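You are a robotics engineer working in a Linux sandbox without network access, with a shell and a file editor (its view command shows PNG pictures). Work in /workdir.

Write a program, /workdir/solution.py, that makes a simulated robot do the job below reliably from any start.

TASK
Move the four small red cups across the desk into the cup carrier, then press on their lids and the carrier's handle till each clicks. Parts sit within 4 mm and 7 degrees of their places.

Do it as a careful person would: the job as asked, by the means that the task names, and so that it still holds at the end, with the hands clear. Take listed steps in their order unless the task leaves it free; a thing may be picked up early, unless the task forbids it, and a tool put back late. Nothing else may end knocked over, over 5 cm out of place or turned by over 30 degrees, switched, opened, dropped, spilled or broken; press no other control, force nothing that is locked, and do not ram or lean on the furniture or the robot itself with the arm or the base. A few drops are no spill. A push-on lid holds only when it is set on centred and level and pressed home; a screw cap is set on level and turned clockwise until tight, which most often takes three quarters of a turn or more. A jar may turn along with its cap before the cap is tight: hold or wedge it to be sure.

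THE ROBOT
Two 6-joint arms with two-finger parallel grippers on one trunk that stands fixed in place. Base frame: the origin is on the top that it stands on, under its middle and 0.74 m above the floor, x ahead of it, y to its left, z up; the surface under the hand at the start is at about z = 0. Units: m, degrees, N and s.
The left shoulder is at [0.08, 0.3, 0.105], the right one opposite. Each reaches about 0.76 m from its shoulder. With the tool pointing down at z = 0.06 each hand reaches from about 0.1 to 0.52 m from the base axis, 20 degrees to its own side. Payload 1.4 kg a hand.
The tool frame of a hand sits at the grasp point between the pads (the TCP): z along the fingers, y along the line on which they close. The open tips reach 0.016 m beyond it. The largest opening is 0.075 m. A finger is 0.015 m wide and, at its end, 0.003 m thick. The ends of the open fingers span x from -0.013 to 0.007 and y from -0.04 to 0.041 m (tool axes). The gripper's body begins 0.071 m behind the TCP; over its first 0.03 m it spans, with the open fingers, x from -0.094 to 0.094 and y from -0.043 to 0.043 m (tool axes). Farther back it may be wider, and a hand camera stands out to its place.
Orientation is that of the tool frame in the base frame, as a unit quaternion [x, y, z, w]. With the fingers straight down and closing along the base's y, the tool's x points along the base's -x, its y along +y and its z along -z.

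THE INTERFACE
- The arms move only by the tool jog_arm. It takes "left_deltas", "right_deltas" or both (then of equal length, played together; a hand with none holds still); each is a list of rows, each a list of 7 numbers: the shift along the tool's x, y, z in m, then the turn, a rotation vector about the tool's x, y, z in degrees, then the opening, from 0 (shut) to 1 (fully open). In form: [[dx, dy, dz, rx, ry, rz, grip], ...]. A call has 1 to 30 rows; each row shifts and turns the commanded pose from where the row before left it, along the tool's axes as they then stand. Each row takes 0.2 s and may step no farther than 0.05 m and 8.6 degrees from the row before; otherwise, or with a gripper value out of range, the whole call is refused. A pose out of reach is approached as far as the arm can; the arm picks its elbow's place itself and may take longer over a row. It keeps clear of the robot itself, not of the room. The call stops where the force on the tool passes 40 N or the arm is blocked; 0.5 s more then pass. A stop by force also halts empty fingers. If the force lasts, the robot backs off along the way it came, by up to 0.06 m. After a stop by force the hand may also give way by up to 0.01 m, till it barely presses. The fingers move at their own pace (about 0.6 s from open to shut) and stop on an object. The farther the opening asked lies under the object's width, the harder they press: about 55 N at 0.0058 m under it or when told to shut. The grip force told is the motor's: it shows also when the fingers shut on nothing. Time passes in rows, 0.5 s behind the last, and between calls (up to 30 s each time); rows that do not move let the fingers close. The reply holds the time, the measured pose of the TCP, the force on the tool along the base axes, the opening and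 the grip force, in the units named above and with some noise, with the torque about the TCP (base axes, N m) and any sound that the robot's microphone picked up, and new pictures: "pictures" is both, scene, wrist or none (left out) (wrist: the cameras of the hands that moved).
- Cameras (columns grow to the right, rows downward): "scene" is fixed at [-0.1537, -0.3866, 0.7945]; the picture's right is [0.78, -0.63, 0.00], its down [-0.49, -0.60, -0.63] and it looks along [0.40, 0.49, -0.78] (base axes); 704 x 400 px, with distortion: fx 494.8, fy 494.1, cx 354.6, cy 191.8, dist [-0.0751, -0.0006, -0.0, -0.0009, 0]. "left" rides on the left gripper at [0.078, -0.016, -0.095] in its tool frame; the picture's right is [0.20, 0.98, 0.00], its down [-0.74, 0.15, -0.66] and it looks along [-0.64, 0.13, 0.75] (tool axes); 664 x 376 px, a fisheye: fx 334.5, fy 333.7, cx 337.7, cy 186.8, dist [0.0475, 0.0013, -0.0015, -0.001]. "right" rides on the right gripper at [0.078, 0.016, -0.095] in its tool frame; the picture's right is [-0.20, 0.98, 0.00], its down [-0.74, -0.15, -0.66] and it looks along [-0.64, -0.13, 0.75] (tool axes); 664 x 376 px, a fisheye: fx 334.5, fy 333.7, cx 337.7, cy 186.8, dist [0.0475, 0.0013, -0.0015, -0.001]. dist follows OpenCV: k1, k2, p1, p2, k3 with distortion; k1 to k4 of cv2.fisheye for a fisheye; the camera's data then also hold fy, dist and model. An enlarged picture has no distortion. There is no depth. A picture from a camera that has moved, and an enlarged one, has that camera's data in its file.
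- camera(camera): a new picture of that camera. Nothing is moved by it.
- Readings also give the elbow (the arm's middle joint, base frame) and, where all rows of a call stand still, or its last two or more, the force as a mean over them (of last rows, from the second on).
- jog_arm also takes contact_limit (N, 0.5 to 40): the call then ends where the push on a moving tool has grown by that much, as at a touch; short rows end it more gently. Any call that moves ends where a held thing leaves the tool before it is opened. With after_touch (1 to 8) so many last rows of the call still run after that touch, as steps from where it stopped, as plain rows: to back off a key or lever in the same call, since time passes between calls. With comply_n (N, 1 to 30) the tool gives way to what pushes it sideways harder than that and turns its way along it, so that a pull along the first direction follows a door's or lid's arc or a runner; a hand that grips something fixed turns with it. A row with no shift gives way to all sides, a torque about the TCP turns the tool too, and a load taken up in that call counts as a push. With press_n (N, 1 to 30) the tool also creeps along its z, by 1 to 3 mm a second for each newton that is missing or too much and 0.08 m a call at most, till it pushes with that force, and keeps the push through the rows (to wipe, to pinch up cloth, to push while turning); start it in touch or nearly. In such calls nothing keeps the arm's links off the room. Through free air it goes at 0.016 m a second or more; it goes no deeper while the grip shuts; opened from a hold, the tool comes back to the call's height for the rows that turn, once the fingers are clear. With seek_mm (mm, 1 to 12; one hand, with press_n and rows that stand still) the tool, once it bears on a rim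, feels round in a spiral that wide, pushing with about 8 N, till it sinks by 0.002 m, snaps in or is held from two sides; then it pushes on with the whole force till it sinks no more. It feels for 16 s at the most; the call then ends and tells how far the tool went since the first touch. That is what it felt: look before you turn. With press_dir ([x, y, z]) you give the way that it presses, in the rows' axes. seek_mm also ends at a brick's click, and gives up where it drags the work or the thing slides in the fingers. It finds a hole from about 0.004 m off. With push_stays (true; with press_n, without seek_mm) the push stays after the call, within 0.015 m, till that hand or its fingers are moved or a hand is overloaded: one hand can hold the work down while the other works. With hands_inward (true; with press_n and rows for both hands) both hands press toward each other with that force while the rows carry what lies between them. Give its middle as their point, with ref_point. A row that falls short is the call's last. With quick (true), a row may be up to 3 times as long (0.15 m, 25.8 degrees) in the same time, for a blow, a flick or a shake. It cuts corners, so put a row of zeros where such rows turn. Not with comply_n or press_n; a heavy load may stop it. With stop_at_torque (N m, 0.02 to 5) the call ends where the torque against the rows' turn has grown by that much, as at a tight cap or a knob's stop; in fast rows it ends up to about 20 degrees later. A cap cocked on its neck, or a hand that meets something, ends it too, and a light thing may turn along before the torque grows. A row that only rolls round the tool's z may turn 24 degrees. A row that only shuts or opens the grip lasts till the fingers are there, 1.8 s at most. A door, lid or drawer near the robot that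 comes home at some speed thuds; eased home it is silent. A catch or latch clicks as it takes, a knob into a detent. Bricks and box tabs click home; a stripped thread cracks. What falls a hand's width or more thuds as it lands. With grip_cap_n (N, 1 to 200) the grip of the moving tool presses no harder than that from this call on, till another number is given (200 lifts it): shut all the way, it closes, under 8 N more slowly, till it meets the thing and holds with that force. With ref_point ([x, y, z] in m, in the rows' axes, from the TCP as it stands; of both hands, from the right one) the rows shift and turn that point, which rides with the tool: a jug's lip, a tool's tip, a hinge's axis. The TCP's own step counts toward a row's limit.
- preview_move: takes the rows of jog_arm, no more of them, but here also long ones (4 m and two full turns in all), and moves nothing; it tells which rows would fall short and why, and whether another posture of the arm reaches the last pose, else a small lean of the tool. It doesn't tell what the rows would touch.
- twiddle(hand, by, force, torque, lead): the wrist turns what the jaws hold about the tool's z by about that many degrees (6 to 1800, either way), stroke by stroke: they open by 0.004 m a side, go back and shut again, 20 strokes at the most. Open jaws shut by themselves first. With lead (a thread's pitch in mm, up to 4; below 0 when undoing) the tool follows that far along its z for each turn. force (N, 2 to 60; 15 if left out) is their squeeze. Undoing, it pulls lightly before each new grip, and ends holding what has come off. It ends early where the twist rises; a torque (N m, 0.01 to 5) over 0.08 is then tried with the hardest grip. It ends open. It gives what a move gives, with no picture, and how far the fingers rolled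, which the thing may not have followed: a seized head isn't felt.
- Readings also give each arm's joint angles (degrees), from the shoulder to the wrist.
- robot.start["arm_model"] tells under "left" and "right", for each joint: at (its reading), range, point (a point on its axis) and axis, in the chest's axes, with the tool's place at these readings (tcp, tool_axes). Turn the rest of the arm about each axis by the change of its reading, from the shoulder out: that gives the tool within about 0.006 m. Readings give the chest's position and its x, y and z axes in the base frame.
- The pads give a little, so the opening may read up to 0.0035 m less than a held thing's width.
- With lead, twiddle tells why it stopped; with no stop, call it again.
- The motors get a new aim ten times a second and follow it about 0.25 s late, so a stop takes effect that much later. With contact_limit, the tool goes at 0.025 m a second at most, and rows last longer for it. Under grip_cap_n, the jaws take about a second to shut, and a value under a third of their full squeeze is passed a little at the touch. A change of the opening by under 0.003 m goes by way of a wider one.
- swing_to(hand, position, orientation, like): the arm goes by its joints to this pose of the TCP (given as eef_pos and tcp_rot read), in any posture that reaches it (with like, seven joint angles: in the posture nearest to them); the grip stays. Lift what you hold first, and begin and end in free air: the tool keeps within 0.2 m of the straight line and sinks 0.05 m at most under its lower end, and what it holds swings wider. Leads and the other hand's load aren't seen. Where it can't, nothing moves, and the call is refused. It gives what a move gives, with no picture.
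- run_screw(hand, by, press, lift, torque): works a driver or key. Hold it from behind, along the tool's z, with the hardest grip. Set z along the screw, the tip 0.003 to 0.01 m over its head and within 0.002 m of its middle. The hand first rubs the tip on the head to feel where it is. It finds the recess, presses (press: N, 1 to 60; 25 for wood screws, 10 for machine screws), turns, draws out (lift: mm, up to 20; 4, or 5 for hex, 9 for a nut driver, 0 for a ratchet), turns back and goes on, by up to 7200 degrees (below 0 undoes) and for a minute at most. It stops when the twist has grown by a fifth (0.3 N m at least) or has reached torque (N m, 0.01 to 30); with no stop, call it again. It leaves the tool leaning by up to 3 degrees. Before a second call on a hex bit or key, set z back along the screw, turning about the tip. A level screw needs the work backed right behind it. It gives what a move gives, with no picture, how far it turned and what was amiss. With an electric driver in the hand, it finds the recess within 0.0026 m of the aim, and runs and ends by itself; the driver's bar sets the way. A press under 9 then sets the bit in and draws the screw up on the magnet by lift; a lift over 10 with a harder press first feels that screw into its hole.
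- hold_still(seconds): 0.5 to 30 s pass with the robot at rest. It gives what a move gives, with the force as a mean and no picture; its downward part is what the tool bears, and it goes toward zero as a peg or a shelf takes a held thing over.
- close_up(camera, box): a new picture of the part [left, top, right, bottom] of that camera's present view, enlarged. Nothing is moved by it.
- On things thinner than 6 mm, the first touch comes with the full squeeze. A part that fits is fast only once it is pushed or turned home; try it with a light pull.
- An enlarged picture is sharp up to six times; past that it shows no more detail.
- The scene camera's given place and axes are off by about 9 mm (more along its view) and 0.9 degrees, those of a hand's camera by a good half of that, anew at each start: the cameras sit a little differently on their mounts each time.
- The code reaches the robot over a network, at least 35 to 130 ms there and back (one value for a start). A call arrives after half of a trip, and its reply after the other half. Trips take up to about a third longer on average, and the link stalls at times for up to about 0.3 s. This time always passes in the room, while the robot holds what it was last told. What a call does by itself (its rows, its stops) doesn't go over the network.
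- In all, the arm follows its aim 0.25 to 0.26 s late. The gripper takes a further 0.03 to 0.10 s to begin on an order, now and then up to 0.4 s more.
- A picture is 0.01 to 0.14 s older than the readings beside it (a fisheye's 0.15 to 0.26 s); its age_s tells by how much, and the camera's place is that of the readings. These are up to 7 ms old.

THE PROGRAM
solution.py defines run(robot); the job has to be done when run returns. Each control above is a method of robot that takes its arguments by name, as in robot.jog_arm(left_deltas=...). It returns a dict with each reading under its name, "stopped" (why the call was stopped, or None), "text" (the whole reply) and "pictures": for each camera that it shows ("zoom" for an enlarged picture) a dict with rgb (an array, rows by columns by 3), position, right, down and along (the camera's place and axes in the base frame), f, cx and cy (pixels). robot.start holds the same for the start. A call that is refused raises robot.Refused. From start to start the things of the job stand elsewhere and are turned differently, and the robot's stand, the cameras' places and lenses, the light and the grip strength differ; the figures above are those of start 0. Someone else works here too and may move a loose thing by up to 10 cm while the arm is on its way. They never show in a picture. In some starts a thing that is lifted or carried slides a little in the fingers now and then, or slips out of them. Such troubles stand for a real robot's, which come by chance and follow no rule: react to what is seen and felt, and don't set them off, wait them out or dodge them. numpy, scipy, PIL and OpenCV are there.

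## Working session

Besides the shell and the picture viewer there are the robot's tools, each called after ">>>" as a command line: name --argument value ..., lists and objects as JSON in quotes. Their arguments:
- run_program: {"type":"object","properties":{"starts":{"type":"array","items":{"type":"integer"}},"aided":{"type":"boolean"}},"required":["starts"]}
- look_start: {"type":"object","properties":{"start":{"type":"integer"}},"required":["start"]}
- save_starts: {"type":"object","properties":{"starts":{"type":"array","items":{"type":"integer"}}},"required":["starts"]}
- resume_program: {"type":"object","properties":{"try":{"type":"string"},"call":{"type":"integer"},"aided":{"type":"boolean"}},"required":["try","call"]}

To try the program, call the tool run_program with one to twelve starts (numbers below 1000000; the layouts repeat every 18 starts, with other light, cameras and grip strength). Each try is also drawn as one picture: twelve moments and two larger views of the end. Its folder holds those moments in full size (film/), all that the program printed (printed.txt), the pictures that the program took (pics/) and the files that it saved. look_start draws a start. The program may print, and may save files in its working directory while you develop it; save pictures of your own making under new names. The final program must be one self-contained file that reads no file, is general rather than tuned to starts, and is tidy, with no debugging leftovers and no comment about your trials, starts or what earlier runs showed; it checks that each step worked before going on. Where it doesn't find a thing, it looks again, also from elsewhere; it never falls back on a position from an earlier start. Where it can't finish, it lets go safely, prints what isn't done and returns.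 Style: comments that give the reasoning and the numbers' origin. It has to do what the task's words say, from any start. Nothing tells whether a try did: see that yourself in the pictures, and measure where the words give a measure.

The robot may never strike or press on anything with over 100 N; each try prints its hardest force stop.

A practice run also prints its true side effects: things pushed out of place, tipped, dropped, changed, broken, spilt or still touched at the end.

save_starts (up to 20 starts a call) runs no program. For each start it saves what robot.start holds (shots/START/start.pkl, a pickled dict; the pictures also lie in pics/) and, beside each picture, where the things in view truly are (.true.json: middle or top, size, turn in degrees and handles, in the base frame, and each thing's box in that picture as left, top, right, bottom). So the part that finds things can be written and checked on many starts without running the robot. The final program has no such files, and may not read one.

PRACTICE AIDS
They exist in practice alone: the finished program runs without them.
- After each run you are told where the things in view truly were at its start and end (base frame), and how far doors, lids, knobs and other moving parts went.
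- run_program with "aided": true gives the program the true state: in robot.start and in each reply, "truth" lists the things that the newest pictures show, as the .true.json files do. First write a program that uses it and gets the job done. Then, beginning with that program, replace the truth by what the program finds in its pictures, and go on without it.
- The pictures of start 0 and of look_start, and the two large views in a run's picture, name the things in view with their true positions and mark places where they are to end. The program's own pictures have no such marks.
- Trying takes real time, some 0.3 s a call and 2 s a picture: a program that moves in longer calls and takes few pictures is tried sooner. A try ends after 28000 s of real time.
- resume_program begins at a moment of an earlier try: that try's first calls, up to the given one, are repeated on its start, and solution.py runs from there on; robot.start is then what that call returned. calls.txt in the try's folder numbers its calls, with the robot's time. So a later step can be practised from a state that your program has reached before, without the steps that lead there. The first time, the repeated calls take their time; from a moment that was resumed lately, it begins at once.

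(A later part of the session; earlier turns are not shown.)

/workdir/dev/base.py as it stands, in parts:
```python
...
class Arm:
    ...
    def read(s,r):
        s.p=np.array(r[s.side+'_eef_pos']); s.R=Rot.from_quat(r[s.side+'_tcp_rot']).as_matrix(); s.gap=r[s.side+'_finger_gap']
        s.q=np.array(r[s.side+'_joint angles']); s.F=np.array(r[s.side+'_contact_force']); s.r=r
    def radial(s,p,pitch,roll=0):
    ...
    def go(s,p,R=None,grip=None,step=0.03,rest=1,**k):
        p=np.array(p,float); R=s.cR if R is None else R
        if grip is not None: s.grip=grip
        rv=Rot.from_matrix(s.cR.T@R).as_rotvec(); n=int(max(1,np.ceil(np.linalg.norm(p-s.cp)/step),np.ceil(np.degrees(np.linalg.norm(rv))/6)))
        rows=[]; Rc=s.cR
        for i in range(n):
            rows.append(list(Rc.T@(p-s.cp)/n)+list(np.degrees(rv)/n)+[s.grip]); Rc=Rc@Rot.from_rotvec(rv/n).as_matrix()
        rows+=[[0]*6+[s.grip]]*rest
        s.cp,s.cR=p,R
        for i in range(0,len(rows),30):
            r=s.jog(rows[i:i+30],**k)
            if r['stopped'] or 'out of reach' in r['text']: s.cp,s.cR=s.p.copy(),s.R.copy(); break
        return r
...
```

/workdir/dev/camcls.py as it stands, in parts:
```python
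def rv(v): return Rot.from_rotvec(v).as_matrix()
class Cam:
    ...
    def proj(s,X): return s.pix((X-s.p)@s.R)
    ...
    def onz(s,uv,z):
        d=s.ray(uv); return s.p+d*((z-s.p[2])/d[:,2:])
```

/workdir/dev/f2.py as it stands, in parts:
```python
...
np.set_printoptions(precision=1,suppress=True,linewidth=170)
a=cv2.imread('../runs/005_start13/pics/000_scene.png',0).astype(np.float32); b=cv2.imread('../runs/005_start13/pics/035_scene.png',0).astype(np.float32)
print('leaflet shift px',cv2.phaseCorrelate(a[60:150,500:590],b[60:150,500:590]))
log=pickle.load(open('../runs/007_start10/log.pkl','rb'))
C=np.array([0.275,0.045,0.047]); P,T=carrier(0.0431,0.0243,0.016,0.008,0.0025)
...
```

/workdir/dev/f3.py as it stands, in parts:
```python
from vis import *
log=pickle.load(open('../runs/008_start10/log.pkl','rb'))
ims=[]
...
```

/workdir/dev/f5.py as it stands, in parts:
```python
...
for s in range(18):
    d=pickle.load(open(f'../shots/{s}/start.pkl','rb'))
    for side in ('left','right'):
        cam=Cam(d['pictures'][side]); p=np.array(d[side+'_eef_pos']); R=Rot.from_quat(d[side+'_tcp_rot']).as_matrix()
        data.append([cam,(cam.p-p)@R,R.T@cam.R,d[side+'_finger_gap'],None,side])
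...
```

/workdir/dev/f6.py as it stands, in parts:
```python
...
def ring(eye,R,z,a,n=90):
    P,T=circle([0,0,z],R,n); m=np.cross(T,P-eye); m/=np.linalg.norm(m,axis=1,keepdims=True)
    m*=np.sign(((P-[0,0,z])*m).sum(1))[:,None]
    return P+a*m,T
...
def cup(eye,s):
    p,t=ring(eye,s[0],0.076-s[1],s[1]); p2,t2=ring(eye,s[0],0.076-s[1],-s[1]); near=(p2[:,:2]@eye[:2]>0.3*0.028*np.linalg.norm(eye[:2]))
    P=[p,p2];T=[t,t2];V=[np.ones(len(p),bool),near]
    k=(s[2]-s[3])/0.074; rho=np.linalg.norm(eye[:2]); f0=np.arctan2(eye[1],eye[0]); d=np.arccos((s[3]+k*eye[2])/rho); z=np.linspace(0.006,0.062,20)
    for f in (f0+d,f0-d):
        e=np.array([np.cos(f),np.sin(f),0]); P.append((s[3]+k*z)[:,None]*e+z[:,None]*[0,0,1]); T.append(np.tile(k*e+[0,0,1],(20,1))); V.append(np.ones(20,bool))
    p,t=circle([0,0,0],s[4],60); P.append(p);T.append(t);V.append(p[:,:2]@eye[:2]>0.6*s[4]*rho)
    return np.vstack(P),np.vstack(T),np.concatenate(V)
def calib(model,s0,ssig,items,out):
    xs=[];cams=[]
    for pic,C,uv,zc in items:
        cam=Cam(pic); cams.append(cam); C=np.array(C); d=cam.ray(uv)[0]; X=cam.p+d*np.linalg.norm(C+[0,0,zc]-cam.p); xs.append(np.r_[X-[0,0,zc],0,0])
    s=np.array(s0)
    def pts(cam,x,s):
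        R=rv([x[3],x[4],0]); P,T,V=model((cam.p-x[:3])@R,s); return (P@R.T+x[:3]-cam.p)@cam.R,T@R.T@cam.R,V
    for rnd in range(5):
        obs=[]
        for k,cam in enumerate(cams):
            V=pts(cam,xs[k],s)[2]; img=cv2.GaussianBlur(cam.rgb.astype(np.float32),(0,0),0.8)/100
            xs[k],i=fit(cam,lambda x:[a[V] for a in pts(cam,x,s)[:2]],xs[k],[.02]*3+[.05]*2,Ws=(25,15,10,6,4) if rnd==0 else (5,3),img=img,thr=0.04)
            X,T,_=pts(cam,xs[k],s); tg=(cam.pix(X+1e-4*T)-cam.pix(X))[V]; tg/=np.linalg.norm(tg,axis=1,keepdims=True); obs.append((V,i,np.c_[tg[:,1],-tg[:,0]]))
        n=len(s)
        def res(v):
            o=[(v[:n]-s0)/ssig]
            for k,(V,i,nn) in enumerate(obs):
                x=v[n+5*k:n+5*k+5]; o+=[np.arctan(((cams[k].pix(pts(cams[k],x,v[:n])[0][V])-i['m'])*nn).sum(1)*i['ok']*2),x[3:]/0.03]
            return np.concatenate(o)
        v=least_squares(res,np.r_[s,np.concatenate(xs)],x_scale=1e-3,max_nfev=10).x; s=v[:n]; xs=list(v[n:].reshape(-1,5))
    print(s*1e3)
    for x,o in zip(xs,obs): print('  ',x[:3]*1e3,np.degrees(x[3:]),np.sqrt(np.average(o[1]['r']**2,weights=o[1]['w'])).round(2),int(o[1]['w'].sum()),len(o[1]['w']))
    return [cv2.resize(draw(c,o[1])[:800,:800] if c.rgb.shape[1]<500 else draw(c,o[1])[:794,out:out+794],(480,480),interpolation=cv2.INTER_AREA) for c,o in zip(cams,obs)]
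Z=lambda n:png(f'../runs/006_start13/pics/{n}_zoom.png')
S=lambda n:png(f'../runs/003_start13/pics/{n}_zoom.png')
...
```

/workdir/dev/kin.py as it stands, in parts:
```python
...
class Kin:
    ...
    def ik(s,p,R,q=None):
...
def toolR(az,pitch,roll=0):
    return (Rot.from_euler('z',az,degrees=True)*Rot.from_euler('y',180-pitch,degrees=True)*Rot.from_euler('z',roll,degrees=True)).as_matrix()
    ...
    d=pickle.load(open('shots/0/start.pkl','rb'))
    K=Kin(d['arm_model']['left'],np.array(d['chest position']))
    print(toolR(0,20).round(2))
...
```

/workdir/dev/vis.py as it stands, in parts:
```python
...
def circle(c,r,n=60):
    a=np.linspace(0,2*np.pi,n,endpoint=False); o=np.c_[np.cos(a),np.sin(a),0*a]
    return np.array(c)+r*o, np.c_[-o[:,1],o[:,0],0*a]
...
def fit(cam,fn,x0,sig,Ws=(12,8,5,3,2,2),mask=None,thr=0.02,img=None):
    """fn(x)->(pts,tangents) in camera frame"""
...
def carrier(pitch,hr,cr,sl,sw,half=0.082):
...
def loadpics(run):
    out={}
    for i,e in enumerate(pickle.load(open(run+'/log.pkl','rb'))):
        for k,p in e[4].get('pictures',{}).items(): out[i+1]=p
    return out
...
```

View /workdir/dev/a.png

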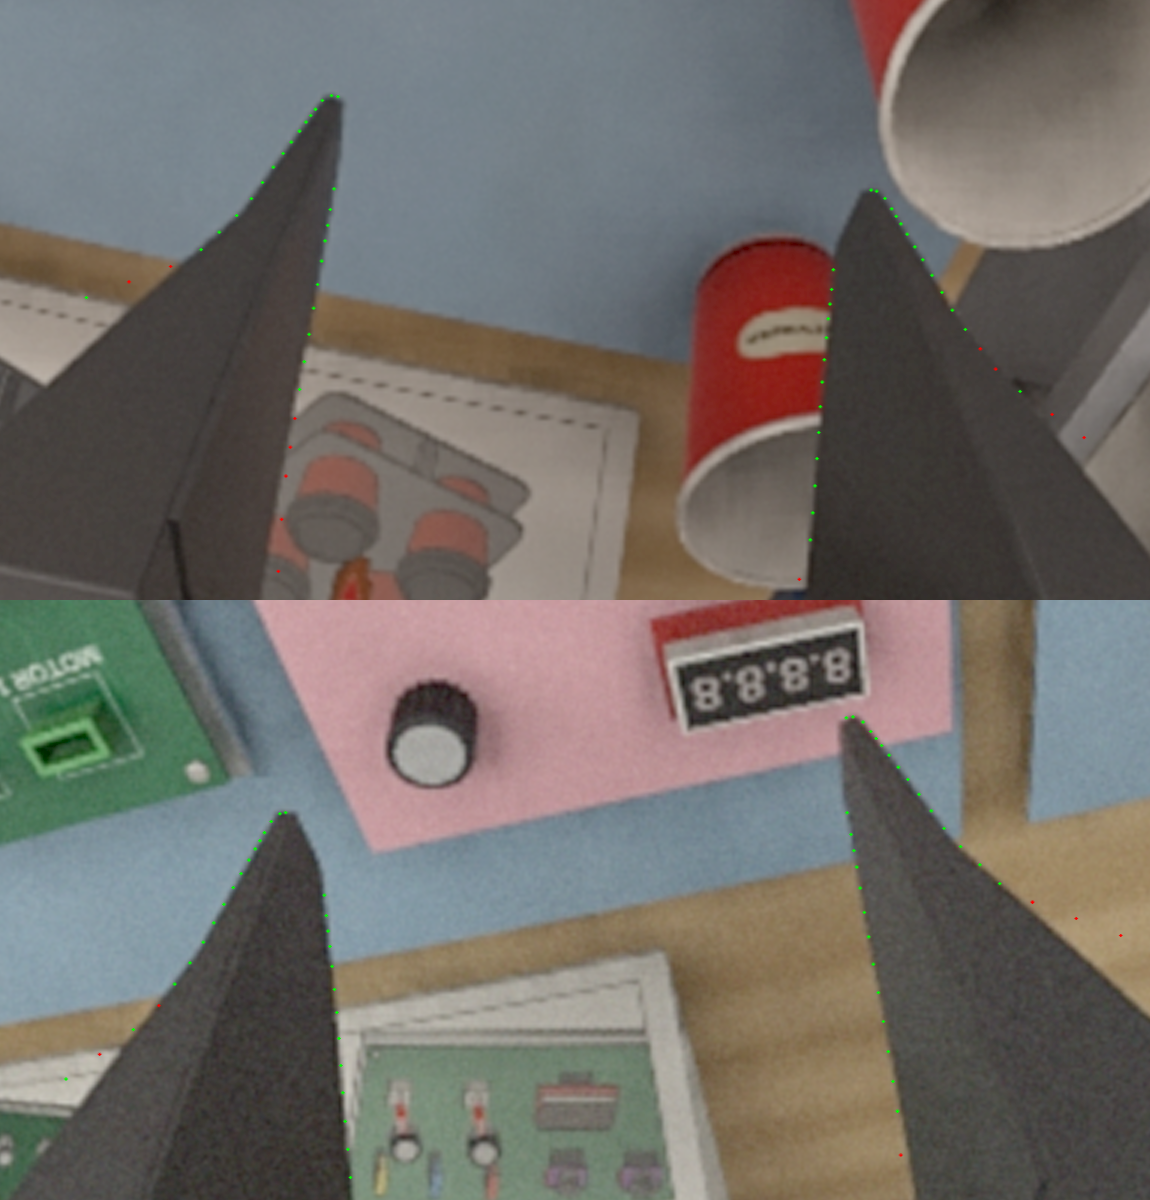

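```bash
cd /workdir/dev; cat ../runs/006_start13/pics/004_zoom.json; echo; cat ../runs/006_start13/pics/003_right.json; echo; python3 -c "
from vis import *
pics=loadpics('../runs/006_start13')
for k in (3,4): print({a:(b if a!='rgb' else b.shape) for a,b in pics[k].items()})
print(cv2.imread('../runs/006_start13/pics/004_zoom.png').shape)"; sed -n 3,4p ../runs/006_start13/log.txt
```

```text
{"position": [0.2606, -0.1341, 0.1444], "right": [-0.3991, 0.9165, 0.0269], "down": [0.6414, 0.2579, 0.7226], "along": [0.6553, 0.3056, -0.6907], "f": 1163.9, "cx": 366.4, "cy": 598.8, "age_s": 0.23}
{"position": [0.2604, -0.1342, 0.1445], "right": [-0.3993, 0.9165, 0.0267], "down": [0.6421, 0.2586, 0.7217], "along": [0.6545, 0.3053, -0.6917], "f": 334.5, "cx": 337.7, "cy": 186.8, "fy": 333.7, "dist": [0.0475, 0.0013, -0.0015, -0.001], "model": "fisheye", "age_s": 0.25}
{'position': array([ 0.2604, -0.1342,  0.1445]), 'right': array([-0.3993,  0.9165,  0.0267]), 'down': array([0.6421, 0.2586, 0.7217]), 'along': array([ 0.6545,  0.3053, -0.6917]), 'f': 334.5, 'cx': 337.7, 'cy': 186.8, 'fy': 333.7, 'dist': array([ 0.0475,  0.0013, -0.0015, -0.001 ]), 'model': 'fisheye', 'age_s': 0.25, 'rgb': (376, 664, 3)}
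{'position': array([ 0.2606, -0.1341,  0.1444]), 'right': array([-0.3991,  0.9165,  0.0269]), 'down': array([0.6414, 0.2579, 0.7226]), 'along': array([ 0.6553,  0.3056, -0.6907]), 'f': 1163.9, 'cx': 366.4, 'cy': 598.8, 'age_s': 0.23, 'rgb': (664, 664, 3)}
(664, 664, 3)
3 cam right None
4 cam right [np.float64(242.02476088226345), np.float64(30.6914006102907), np.float64(416.5578623554841), np.float64(205.2245020835113)]
```

```bash
cd /workdir/dev; sed -i 's/d=cam.ray(uv)\[0\]/d=cam.ray(np.array(uv)*(1.66 if cam.rgb.shape[0]==664 else 1))[0]/; s/draw(c,o\[1\])\[:800,:800\] if c.rgb.shape\[1\]<500/draw(c,o[1]) if c.rgb.shape[1]==664/; s/Ws=(25,15,10,6,4)/Ws=(30,25,15,10,6,4)/; s/thr=0.04/thr=0.025/' f6.py; rm a.png; python3 f6.py
```

```text
[31.   28.68  4.62 23.71 13.9 ]
   [ 340.84 -102.09   11.73] [0.26 1.17] 0.15 71 78
   [ 340.68 -102.02   10.07] [-0.42  0.72] 0.19 89 105
   [ 339.44 -105.25   83.27] [-7.07  2.3 ] 0.37 25 87
   [324.6  -99.8  -11.67] [-0.26  1.68] 0.09 77 80
   [ 209.05 -103.48   -7.61] [-0.25  1.66] 0.08 71 73
[29.3   0.95 28.31 21.7  21.78]
   [392.16 198.92   4.79] [ 1.74 -1.49] 0.32 81 184
   [387.23 208.65 -33.75] [-0.41  1.55] 0.19 155 185
   [188.88 227.1  -28.87] [-0.38  1.59] 0.2 152 185
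   [188.83 226.95 -28.67] [-0.4   1.58] 0.18 157 185
```

View /workdir/dev/a.png

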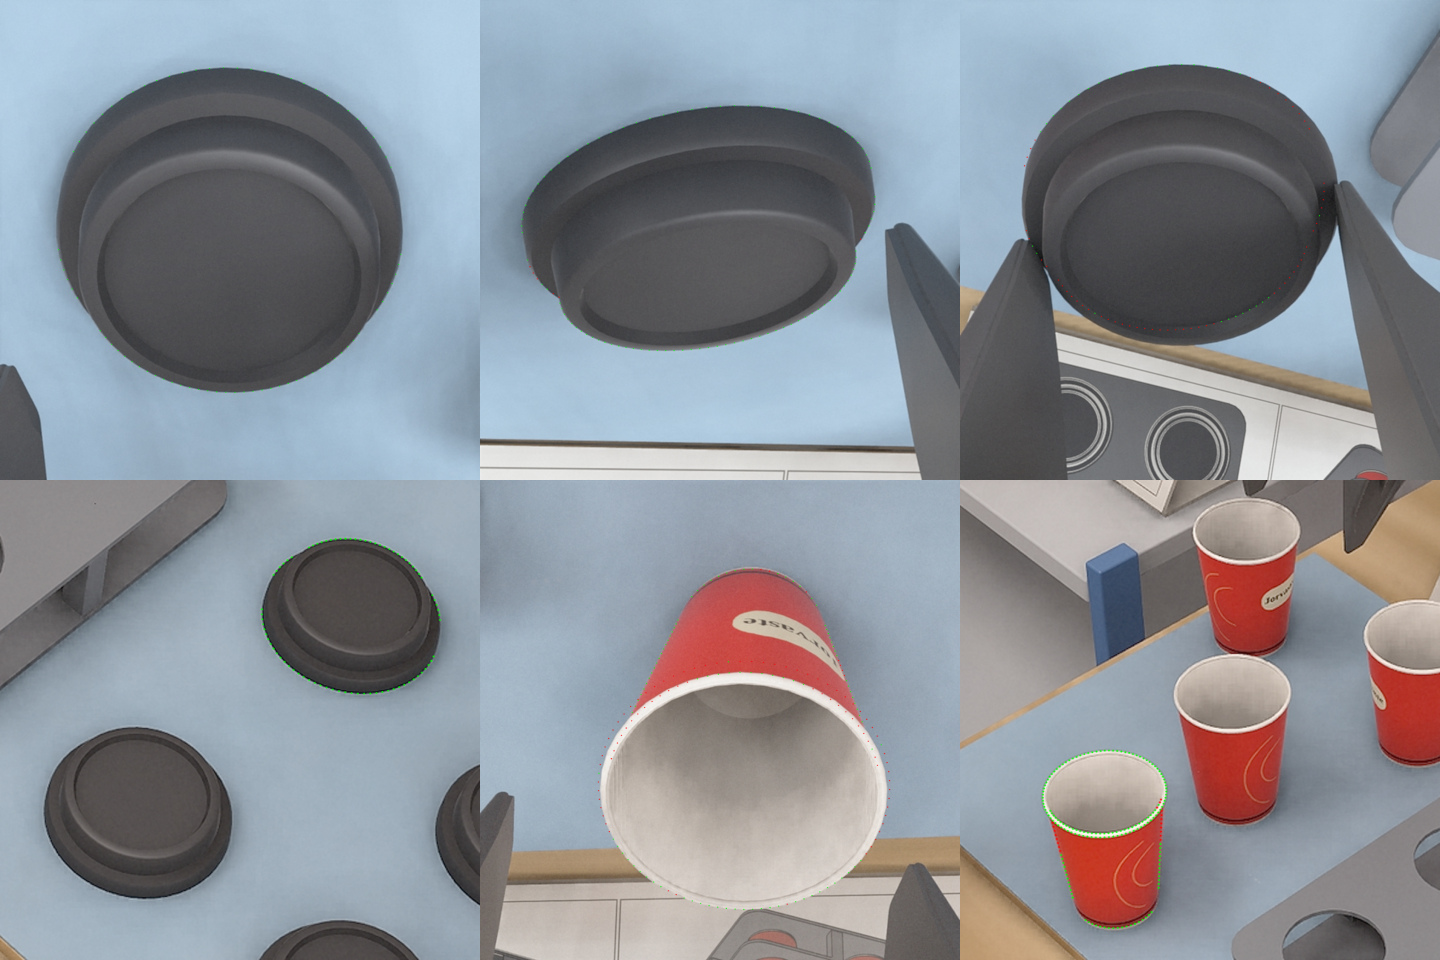

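```bash
cd /workdir/dev; cat > f7.py <<'E'
from kin import *
import matplotlib; matplotlib.use('Agg'); import matplotlib.pyplot as plt
fig,ax=plt.subplots(2,6,figsize=(16,6))
for run,s,col in (('007_start10',10,'b'),('005_start13',13,'r'),('006_start13',13,'g'),('008_start10',10,'k')):
    d=pickle.load(open(f'../shots/{s}/start.pkl','rb')); log=pickle.load(open(f'../runs/{run}/log.pkl','rb'))
    for row,side in enumerate(('left','right')):
        K=Kin(d['arm_model'][side],np.array(d['chest position'])); prev=None
        for e in log:
            if e[0]!='jog' or e[1]!=side: continue
            r=e[4]
            if 'out of reach' in r['text']: break
            q0=np.radians(np.array(r[side+'_joint angles'])[K.k])
            q,_=K.ik(np.array(r[side+'_eef_pos']),Rot.from_quat(r[side+'_tcp_rot']).as_matrix(),q0); qc,_=K.ik(e[5],e[6],q0)
            if prev is not None:
                for j in range(6): ax[row,j].plot(np.degrees(np.clip(q-prev,-0.03,0.03))[j],np.degrees(qc-q)[j],col+'.')
            prev=q
            if np.abs(q-q0).max()>0.005: print('model mismatch',np.degrees(q-q0).round(2))
for a in ax.ravel(): a.grid()
plt.tight_layout(); plt.savefig('a.png',dpi=80)
E
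python3 f7.py | head
```

```text
Traceback (most recent call last):
  File "/workdir/dev/f7.py", line 2, in <module>
    import matplotlib; matplotlib.use('Agg'); import matplotlib.pyplot as plt
    ^^^^^^^^^^^^^^^^^
ModuleNotFoundError: No module named 'matplotlib'
```

```bash
cd /workdir/dev; cat > f7.py <<'E'
from kin import *
np.set_printoptions(precision=2,suppress=True,linewidth=170)
for run,s in (('007_start10',10),('005_start13',13),('006_start13',13)):
    d=pickle.load(open(f'../shots/{s}/start.pkl','rb')); log=pickle.load(open(f'../runs/{run}/log.pkl','rb'))
    for row,side in enumerate(('left','right')):
        K=Kin(d['arm_model'][side],np.array(d['chest position'])); prev=None; D=[]
        for e in log:
            if e[0]!='jog' or e[1]!=side: continue
            r=e[4]
            if 'out of reach' in r['text']: break
            q0=np.radians(np.array(r[side+'_joint angles'])[K.k])
            q,_=K.ik(np.array(r[side+'_eef_pos']),Rot.from_quat(r[side+'_tcp_rot']).as_matrix(),q0); qc,_=K.ik(e[5],e[6],q0)
            if prev is not None: D.append(np.degrees([q-prev,qc-q,q-q0]))
            prev=q
        D=np.array(D); print(run,side,len(D),'mismatch',np.abs(D[:,2]).max(0))
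        for j in range(6):
            o=''
            for nm,m in (('big-',D[:,0,j]<-1.5),('small-',(D[:,0,j]<-.12)&(D[:,0,j]>-1.5)),('small+',(D[:,0,j]>.12)&(D[:,0,j]<1.5)),('big+',D[:,0,j]>1.5)):
                o+=f' {nm} {D[m,1,j].mean():.2f}~{D[m,1,j].std():.2f}({m.sum()})' if m.any() else ''
            print('  J',j+1,o)
E
python3 f7.py
```

```text
007_start10 left 40 mismatch [0.09 0.16 0.23 0.17 0.13 0.13]
  J 1  big- 0.34~0.00(1) small- -0.22~0.18(7) small+ 0.29~0.11(7) big+ -0.28~0.00(1)
  J 2  big- -0.68~0.24(2) small- -1.00~0.44(6) small+ 0.71~0.95(5) big+ 0.73~0.00(1)
  J 3  big- -0.78~0.35(2) small- -0.88~0.53(8) small+ 0.63~0.35(11) big+ 0.79~0.08(2)
  J 4  big- -1.14~0.00(1) small- -0.62~0.18(9) small+ 0.27~0.46(7) big+ 0.85~0.01(2)
  J 5  small- 0.19~0.00(1) small+ -0.18~0.28(3)
  J 6  small- -0.40~0.29(10) small+ 0.19~0.50(8)
007_start10 right 37 mismatch [0.07 0.14 0.29 0.23 0.16 0.16]
  J 1  small- -0.40~0.09(5) small+ 0.18~0.10(6)
  J 2  small- -1.06~0.49(6) small+ 0.85~0.15(5)
  J 3  small- -1.14~0.19(6) small+ 0.47~0.55(11) big+ 1.46~0.00(1)
  J 4  big- -1.48~0.00(1) small- -0.55~0.48(13) small+ 0.68~0.48(4)
  J 5  small- -0.15~0.28(3) small+ 0.19~0.17(3)
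  J 6  small- -0.67~0.06(4) small+ 0.19~0.33(4)
005_start13 left 8 mismatch [0.08 0.13 0.15 0.06 0.14 0.1 ]
  J 1  big- -0.12~0.07(3) big+ 0.10~0.09(3)
  J 2  big- -0.80~0.43(3) small+ -0.83~0.00(1) big+ 0.71~0.23(3)
  J 3  big- -0.42~0.70(4) big+ 0.53~0.33(4)
  J 4  big- -0.62~0.22(3) small+ 0.07~0.39(2) big+ 0.81~0.36(3)
  J 5  small- 0.60~0.29(2) small+ 0.11~0.49(4)
  J 6  big- -0.99~0.00(1) small- 0.29~0.00(1) small+ -0.11~0.66(2) big+ 0.94~0.01(2)
005_start13 right 4 mismatch [0.09 0.11 0.09 0.12 0.09 0.08]
  J 1  big+ 0.08~0.16(4)
  J 2  big- -0.97~0.00(1) big+ 0.50~0.27(3)
  J 3  big- -0.90~0.08(2) small+ 0.10~0.00(1) big+ -0.26~0.00(1)
  J 4  big- -0.80~0.27(2) big+ 0.56~0.00(1)
  J 5  small- 0.44~0.08(2) small+ 0.22~0.06(2)
  J 6  small- 0.27~0.00(1) small+ 0.05~0.00(1)
006_start13 left 4 mismatch [0.07 0.07 0.07 0.04 0.06 0.07]
  J 1  small+ -0.07~0.00(1) big+ 0.04~0.08(2)
  J 2  big- -0.99~0.00(1) small- 0.39~0.00(1) big+ 0.30~0.09(2)
  J 3  big- -0.23~0.21(2) small- -0.80~0.00(1) big+ 1.08~0.00(1)
  J 4  big- -1.10~0.00(1) big+ 0.30~0.05(2)
  J 5  small- 0.64~0.00(1)
  J 6  small- 0.06~0.24(2)
006_start13 right 12 mismatch [0.06 0.13 0.15 0.15 0.11 0.16]
  J 1  big- -0.30~0.04(3) small- -0.20~0.00(1) small+ -0.10~0.00(1) big+ 0.30~0.09(2)
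  J 2  big- -0.85~0.26(3) small- -1.10~0.15(2) small+ 0.39~0.10(2) big+ 0.77~0.19(4)
  J 3  big- -0.87~0.35(4) small- 0.80~0.00(1) big+ 0.79~0.34(6)
  J 4  big- -1.08~0.18(5) small- -0.82~0.00(1) small+ 0.60~0.00(1) big+ 0.82~0.29(4)
  J 5  small- 0.56~0.00(1) small+ 0.14~0.29(5)
  J 6  small- -0.25~0.00(1) small+ -0.78~0.00(1)
```

```bash
cd /workdir/dev; cat > f8.py <<'E'
exec(open('f6.py').read().split("a=calib")[0])
C=np.array([0.275,0.045,0.047]); PC,TC=carrier(0.0431,0.0243,0.016,0.008,0.0025)
def fixcam(cam,x0):
    def fn(x):
        R=rv(x[3:6]); return (PC@R.T+C+x[:3]-cam.p)@cam.R, TC@R.T@cam.R
    img=cv2.GaussianBlur(cam.rgb.astype(np.float32),(0,0),0.8)/100
    x,i=fit(cam,fn,x0,[.01]*3+[.05]*3,Ws=(8,5,3,2,2),img=img); R=rv(x[3:6])
    return R.T@(cam.p-C-x[:3])+C,R.T@cam.R
pose=fixcam(Cam(S('002')),np.r_[-.0159,-.0004,-.019,np.radians([-.41,1.67,.21])])
def fx(n):
    c=Cam(S(n)); c.p,c.R=pose; return c
c=fx('003'); Y,Zz=np.meshgrid(0.045-np.arange(-45,45,0.2)/1e3,np.arange(136,5,-0.2)/1e3)
u=c.proj(np.stack([Y*0+0.415-0.0035,Y,Zz],-1)).astype(np.float32); im=cv2.remap(c.rgb[...,::-1].copy(),u[...,0],u[...,1],cv2.INTER_CUBIC)
for y in range(-40,41,10):
    for z in range(10,131,10): cv2.circle(im,((45+y)*5,(136-z)*5),1,(0,255,0),-1)
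for z in range(10,131,10): cv2.putText(im,str(z),(0,(136-z)*5),0,0.4,(0,255,255))
cv2.imwrite('a.png',im)
# cups: foot fixed at z=0.010, free radius and height
def cup2(eye,s):
    p,t=ring(eye,s[0],s[5],s[1]); p2,t2=ring(eye,s[0],s[5],-s[1]); near=(p2[:,:2]@eye[:2]>0.3*0.028*np.linalg.norm(eye[:2]))
    P,T,V=cup(eye,s); P[:180]=np.vstack([p,p2]); return P,T,V
p5=loadpics('../runs/005_start13'); w=Cam(p5[5]); w.p,w.R=fixcam(w,np.r_[.0059,.0094,-.0041,np.radians([1.76,-.05,-.93])])
w2=Cam(p5[14]); w2.p,w2.R=fixcam(w2,np.r_[.0043,.0053,-.0023,np.radians([1.54,-.4,-.78])])
for cam,xy in ((fx('005'),(.388,.192)),(fx('005'),(.195,.21)),(fx('005'),(.287,.224)),(w,(.388,.192)),(w2,(.388,.192))):
    x=np.r_[xy,.0284,.001,.0275,.021,.021,.073]; img=cv2.GaussianBlur(cam.rgb.astype(np.float32),(0,0),0.8)/100
    V=cup2(cam.p-[*xy,.01],x[2:])[2]
    def fn(x):
        o=np.r_[x[:2],.01]; P,T,_=cup2(cam.p-o,x[2:]); return (P[V]+o-cam.p)@cam.R,T[V]@cam.R
    x,i=fit(cam,fn,x,[.0005]*2+[.001,.0001,.001,.001,.001,.002],Ws=(6,4,3,2,2),img=img); print(x*1e3,int(i['w'].sum()))
E
python3 f8.py
```

```text
[388.39 192.33  28.46   0.98  28.25  20.63  19.28  75.06] 156
[195.29 210.39  28.43   0.96  28.36  20.66  19.5   74.96] 162
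[287.34 224.38  28.43   0.96  28.32  20.66  19.39  75.04] 161
[388.34 192.06  29.44   1.    27.96  20.56  19.48  73.25] 78
[388.15 191.83  28.88   0.99  27.68  20.95  20.81  72.27] 31
```

View /workdir/dev/a.png

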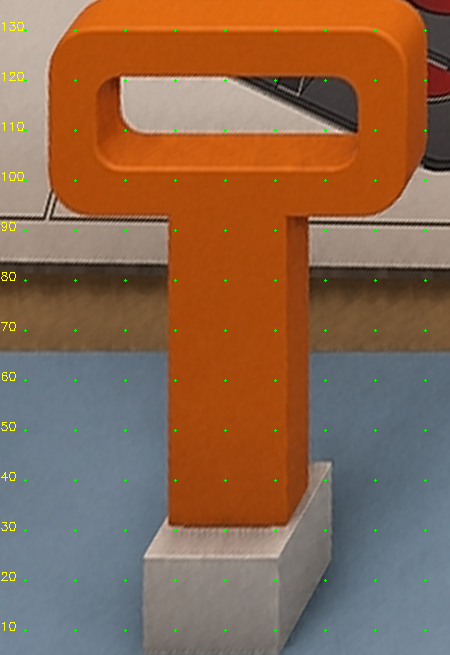

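```bash
cd /workdir/dev; cat > f9.py <<'E'
exec(open('f8.py').read().split("c=fx('003')")[0])
c=fx('001'); print(c.onz([(181,12),(512,168)],0.265),c.onz([(83,237)],0.0))
c=Cam(pickle.load(open('../shots/13/start.pkl','rb'))['pictures']['scene']); c.p,c.R=pose
print('mast base',c.onz([(272,347)],0.01),c.onz([(242,343),(303,340)],0.02))
E
python3 f9.py
cat > r2.py <<'E'
from kin import *
import json
d=pickle.load(open('../shots/0/start.pkl','rb'))
K={s:Kin(d['arm_model'][s],np.array(d['chest position'])) for s in ('left','right')}
def hand(gap,side):
    P=[]
    for z,xr,t in [(16,-7,2.5),(8,-14,4),(0,-21,5),(-10,-27,7),(-20,-36,13),(-30,-55,22),(-37,-75,26),(-43,-94,28),(-60,-94,28)]:
        for x in np.linspace(xr,6.5,int((6.5-xr)/12)+2):
            for y in (0,t): P+=[[x,gap/2+y,z],[x,-gap/2-y,z]]
    P+=[[x,y,-60] for x in np.linspace(-94,6,9) for y in np.linspace(-45,45,7)]
    cy=-16 if side=='left' else 16
    P+=[[x,cy+y,z] for x,z in ((82,-84),(96,-98),(70,-98)) for y in (-11,11)]+[[x,cy/2,-102] for x in (10,30,50)]
    P+=[[-44+35*np.cos(a),35*np.sin(a),z] for a in np.arange(8)*np.pi/4 for z in (-80,-110,-150,-190)]
    return np.array(P)/1e3
def clear(X,obs,car):
    dd=np.linalg.norm(X[:,None,:2]-obs[:,:2],axis=2)-obs[:,2]; dz=X[:,2:]-obs[:,3]
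    c=np.where((dd>0)&(dz>0),np.hypot(dd,dz),np.maximum(dd,dz)).min()
    lf=(car[0]+0.21+X[:,2]*0.47-X[:,0])*0.9; sd=np.abs(X[:,1]-car[1]-0.015)-0.21
    return min(c,np.maximum(lf,sd).min())
for s in range(18):
    T={}
    for c in ['scene','left','right']:
        for t in json.load(open(f'../shots/{s}/pics/000_{c}.true.json'))['things']: T[(t['name'],tuple(t['centre']))]=t
    g=lambda n:[np.array(t['centre']) for t in T.values() if t['name']==n]
    h=g('carrier handle')[0]; car=np.array([round(h[0]-0.14,2)+0.005 if s==16 else h[0]-0.14,h[1]])
    fixed=[[h[0],h[1]+y,0.006,0.13] for y in np.linspace(-.03,.03,7)]+[[0,0,0.055,1]]+[[car[0]+a,car[1]+b,0.045,0.047] for a in (-.043,0,.043) for b in (-.043,0,.043)]
    inc=[[car[0]+a,car[1]+b,0.031,0.102] for a in (-.043,.043) for b in (-.043,.043)]
    for kind,things,r,top,z,arms in (('cup',g('small red cup'),.029,.086,.08,['left']),('lid',g('small black lid'),.031,.026,.027,['left','right'])):
        o=[]
        for i,t in enumerate(things):
            obs=np.array(fixed+[[*u[:2],r,top] for j,u in enumerate(things) if j!=i]+(inc if kind=='lid' else []))
            st=''
            for side in arms:
                H=hand(75,side); b=np.array([.06,.3 if side=='left' else -.3]); az=np.degrees(np.arctan2(*(t[:2]-b)[::-1])); p=np.r_[t[:2],z-(0.01 if t[2]<0.01 else 0)]; C=[]
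                for pitch in ((10,) if kind=='cup' and 0 else (0,10,15,20,25)):
                    for roll in range(-105,106,15):
                        R=toolR(az+roll,pitch); c=min(clear(p+H@R.T+[0,0,up],obs,car) for up in (0,0.03))
                        C.append((min(c,0.015)*1e3-abs(roll)/30-abs(pitch-10)/5,c,pitch,roll,R))
                for sc,c,pitch,roll,R in sorted(C,key=lambda a:-a[0])[:40]:
                    q,e=K[side].ik(p+[0,0,.03],R)
                    if e<1e-4 and (q>K[side].rng[:,0]+.05).all() and (q<K[side].rng[:,1]-.05).all(): st+=f'{side[0]}{c*1e3:.0f}/p{pitch}r{roll} '; break
                else: st+=side[0]+'- '
            o.append(st)
        print(s,kind,' | '.join(o))
E
time python3 r2.py
```

```text
[[ 0.63  0.28  0.27]
 [ 0.63 -0.14  0.27]] [[0.49 0.29 0.  ]]
mast base [[-0.01 -0.01  0.01]] [[-0.04  0.02  0.02]
 [ 0.03 -0.04  0.02]]
0 cup l38/p10r0  | l19/p10r0  | l48/p10r0  | l41/p10r0 
0 lid l- r22/p10r0  | l21/p20r0 r17/p10r-15  | l20/p10r0 r15/p25r30  | l33/p10r0 r44/p10r0 
1 cup l24/p10r0  | l17/p10r45  | l26/p10r0  | l21/p10r-45 
1 lid l18/p10r15 r17/p0r-60  | l- r27/p10r0  | l21/p10r0 r14/p10r-90  | l43/p10r0 r19/p10r0 
2 cup l42/p10r0  | l40/p10r0  | l18/p10r-15  | l29/p10r0 
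2 lid l- r34/p10r0  | l17/p0r30 r15/p10r-15  | l21/p10r0 r14/p10r-90  | l43/p10r0 r19/p10r0 
3 cup l48/p10r0  | l40/p10r0  | l32/p10r0  | l29/p10r0 
3 lid l17/p10r15 r16/p0r-60  | l33/p25r0 r17/p10r0  | l34/p10r0 r38/p10r0  | l19/p10r15 r14/p10r-30 
4 cup l16/p10r0  | l17/p10r0  | l38/p10r0  | l44/p10r0 
4 lid l18/p10r15 r17/p0r-60  | l- r32/p10r0  | l21/p10r0 r14/p10r-90  | l49/p15r0 r15/p10r0 
5 cup l48/p10r0  | l32/p10r0  | l51/p10r0  | l44/p10r0 
5 lid l20/p15r15 r25/p10r-15  | l- r28/p10r0  | l20/p10r0 r15/p25r30  | l40/p15r0 r27/p10r0 
6 cup l25/p10r0  | l35/p10r0  | l23/p10r-15  | l24/p10r0 
6 lid l17/p10r15 r16/p0r-60  | l21/p25r0 r17/p10r0  | l52/p10r0 r49/p10r0  | l16/p15r0 r30/p10r0 
7 cup l43/p10r0  | l16/p15r30  | l43/p10r0  | l27/p10r0 
7 lid l- r47/p10r0  | l38/p10r0 r41/p10r0  | l21/p10r0 r14/p10r-90  | l43/p10r0 r19/p10r0 
8 cup l30/p10r0  | l26/p10r0  | l62/p10r0  | l60/p10r0 
8 lid l14/p10r30 r19/p0r-60  | l42/p25r0 r35/p10r0  | l30/p10r0 r30/p10r0  | l7/p20r-60 r2/p25r-75 
9 cup l20/p10r-15  | l40/p10r0  | l67/p10r0  | l47/p10r0 
9 lid l18/p10r15 r17/p0r-60  | l- r26/p10r0  | l21/p10r0 r14/p10r-90  | l24/p10r0 r32/p10r0 
10 cup l29/p10r0  | l32/p10r0  | l24/p10r0  | l35/p10r0 
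10 lid l14/p10r30 r19/p0r-60  | l- r32/p10r0  | l20/p10r0 r15/p25r30  | l46/p20r0 r18/p10r0 
11 cup l18/p10r0  | l34/p10r0  | l45/p10r0  | l43/p10r0 
11 lid l- r17/p10r15  | l- r46/p10r0  | l23/p10r0 r15/p10r-90  | l48/p15r0 r60/p10r0 
12 cup l21/p10r0  | l19/p10r0  | l32/p10r0  | l38/p10r0 
12 lid l6/p20r30 r22/p0r-60  | l- r30/p10r0  | l35/p20r0 r48/p10r0  | l39/p10r0 r41/p10r0 
13 cup l47/p10r0  | l32/p10r0  | l46/p10r0  | l20/p10r0 
13 lid l14/p10r30 r19/p0r-60  | l21/p25r0 r26/p10r0  | l20/p10r0 r15/p25r30  | l19/p20r0 r18/p10r0 
14 cup l59/p10r0  | l46/p10r0  | l15/p10r15  | l15/p10r-15 
14 lid l23/p25r15 r18/p10r-30  | l20/p15r15 r17/p10r0  | l27/p10r0 r24/p10r0  | l36/p10r0 r47/p10r0 
15 cup l32/p10r0  | l31/p10r0  | l24/p10r0  | l19/p10r0 
15 lid l16/p10r15 r15/p20r60  | l48/p20r0 r30/p10r0  | l47/p10r0 r36/p10r0  | l35/p10r0 r35/p10r0 
16 cup l22/p10r0  | l17/p10r-15  | l15/p10r0  | l52/p10r0 
16 lid l33/p10r0 r15/p10r-15  | l17/p10r-30 r26/p15r-30  | l34/p10r0 r37/p10r0  | l12/p25r0 r22/p10r-60 
17 cup l16/p10r0  | l16/p10r0  | l31/p10r0  | l29/p10r0 
17 lid l18/p10r15 r17/p0r-60  | l33/p20r0 r35/p10r0  | l21/p10r0 r14/p10r-90  | l35/p10r0 r43/p10r0 
real	0m18.324s
user	0m18.489s
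sys	0m0.012s
```

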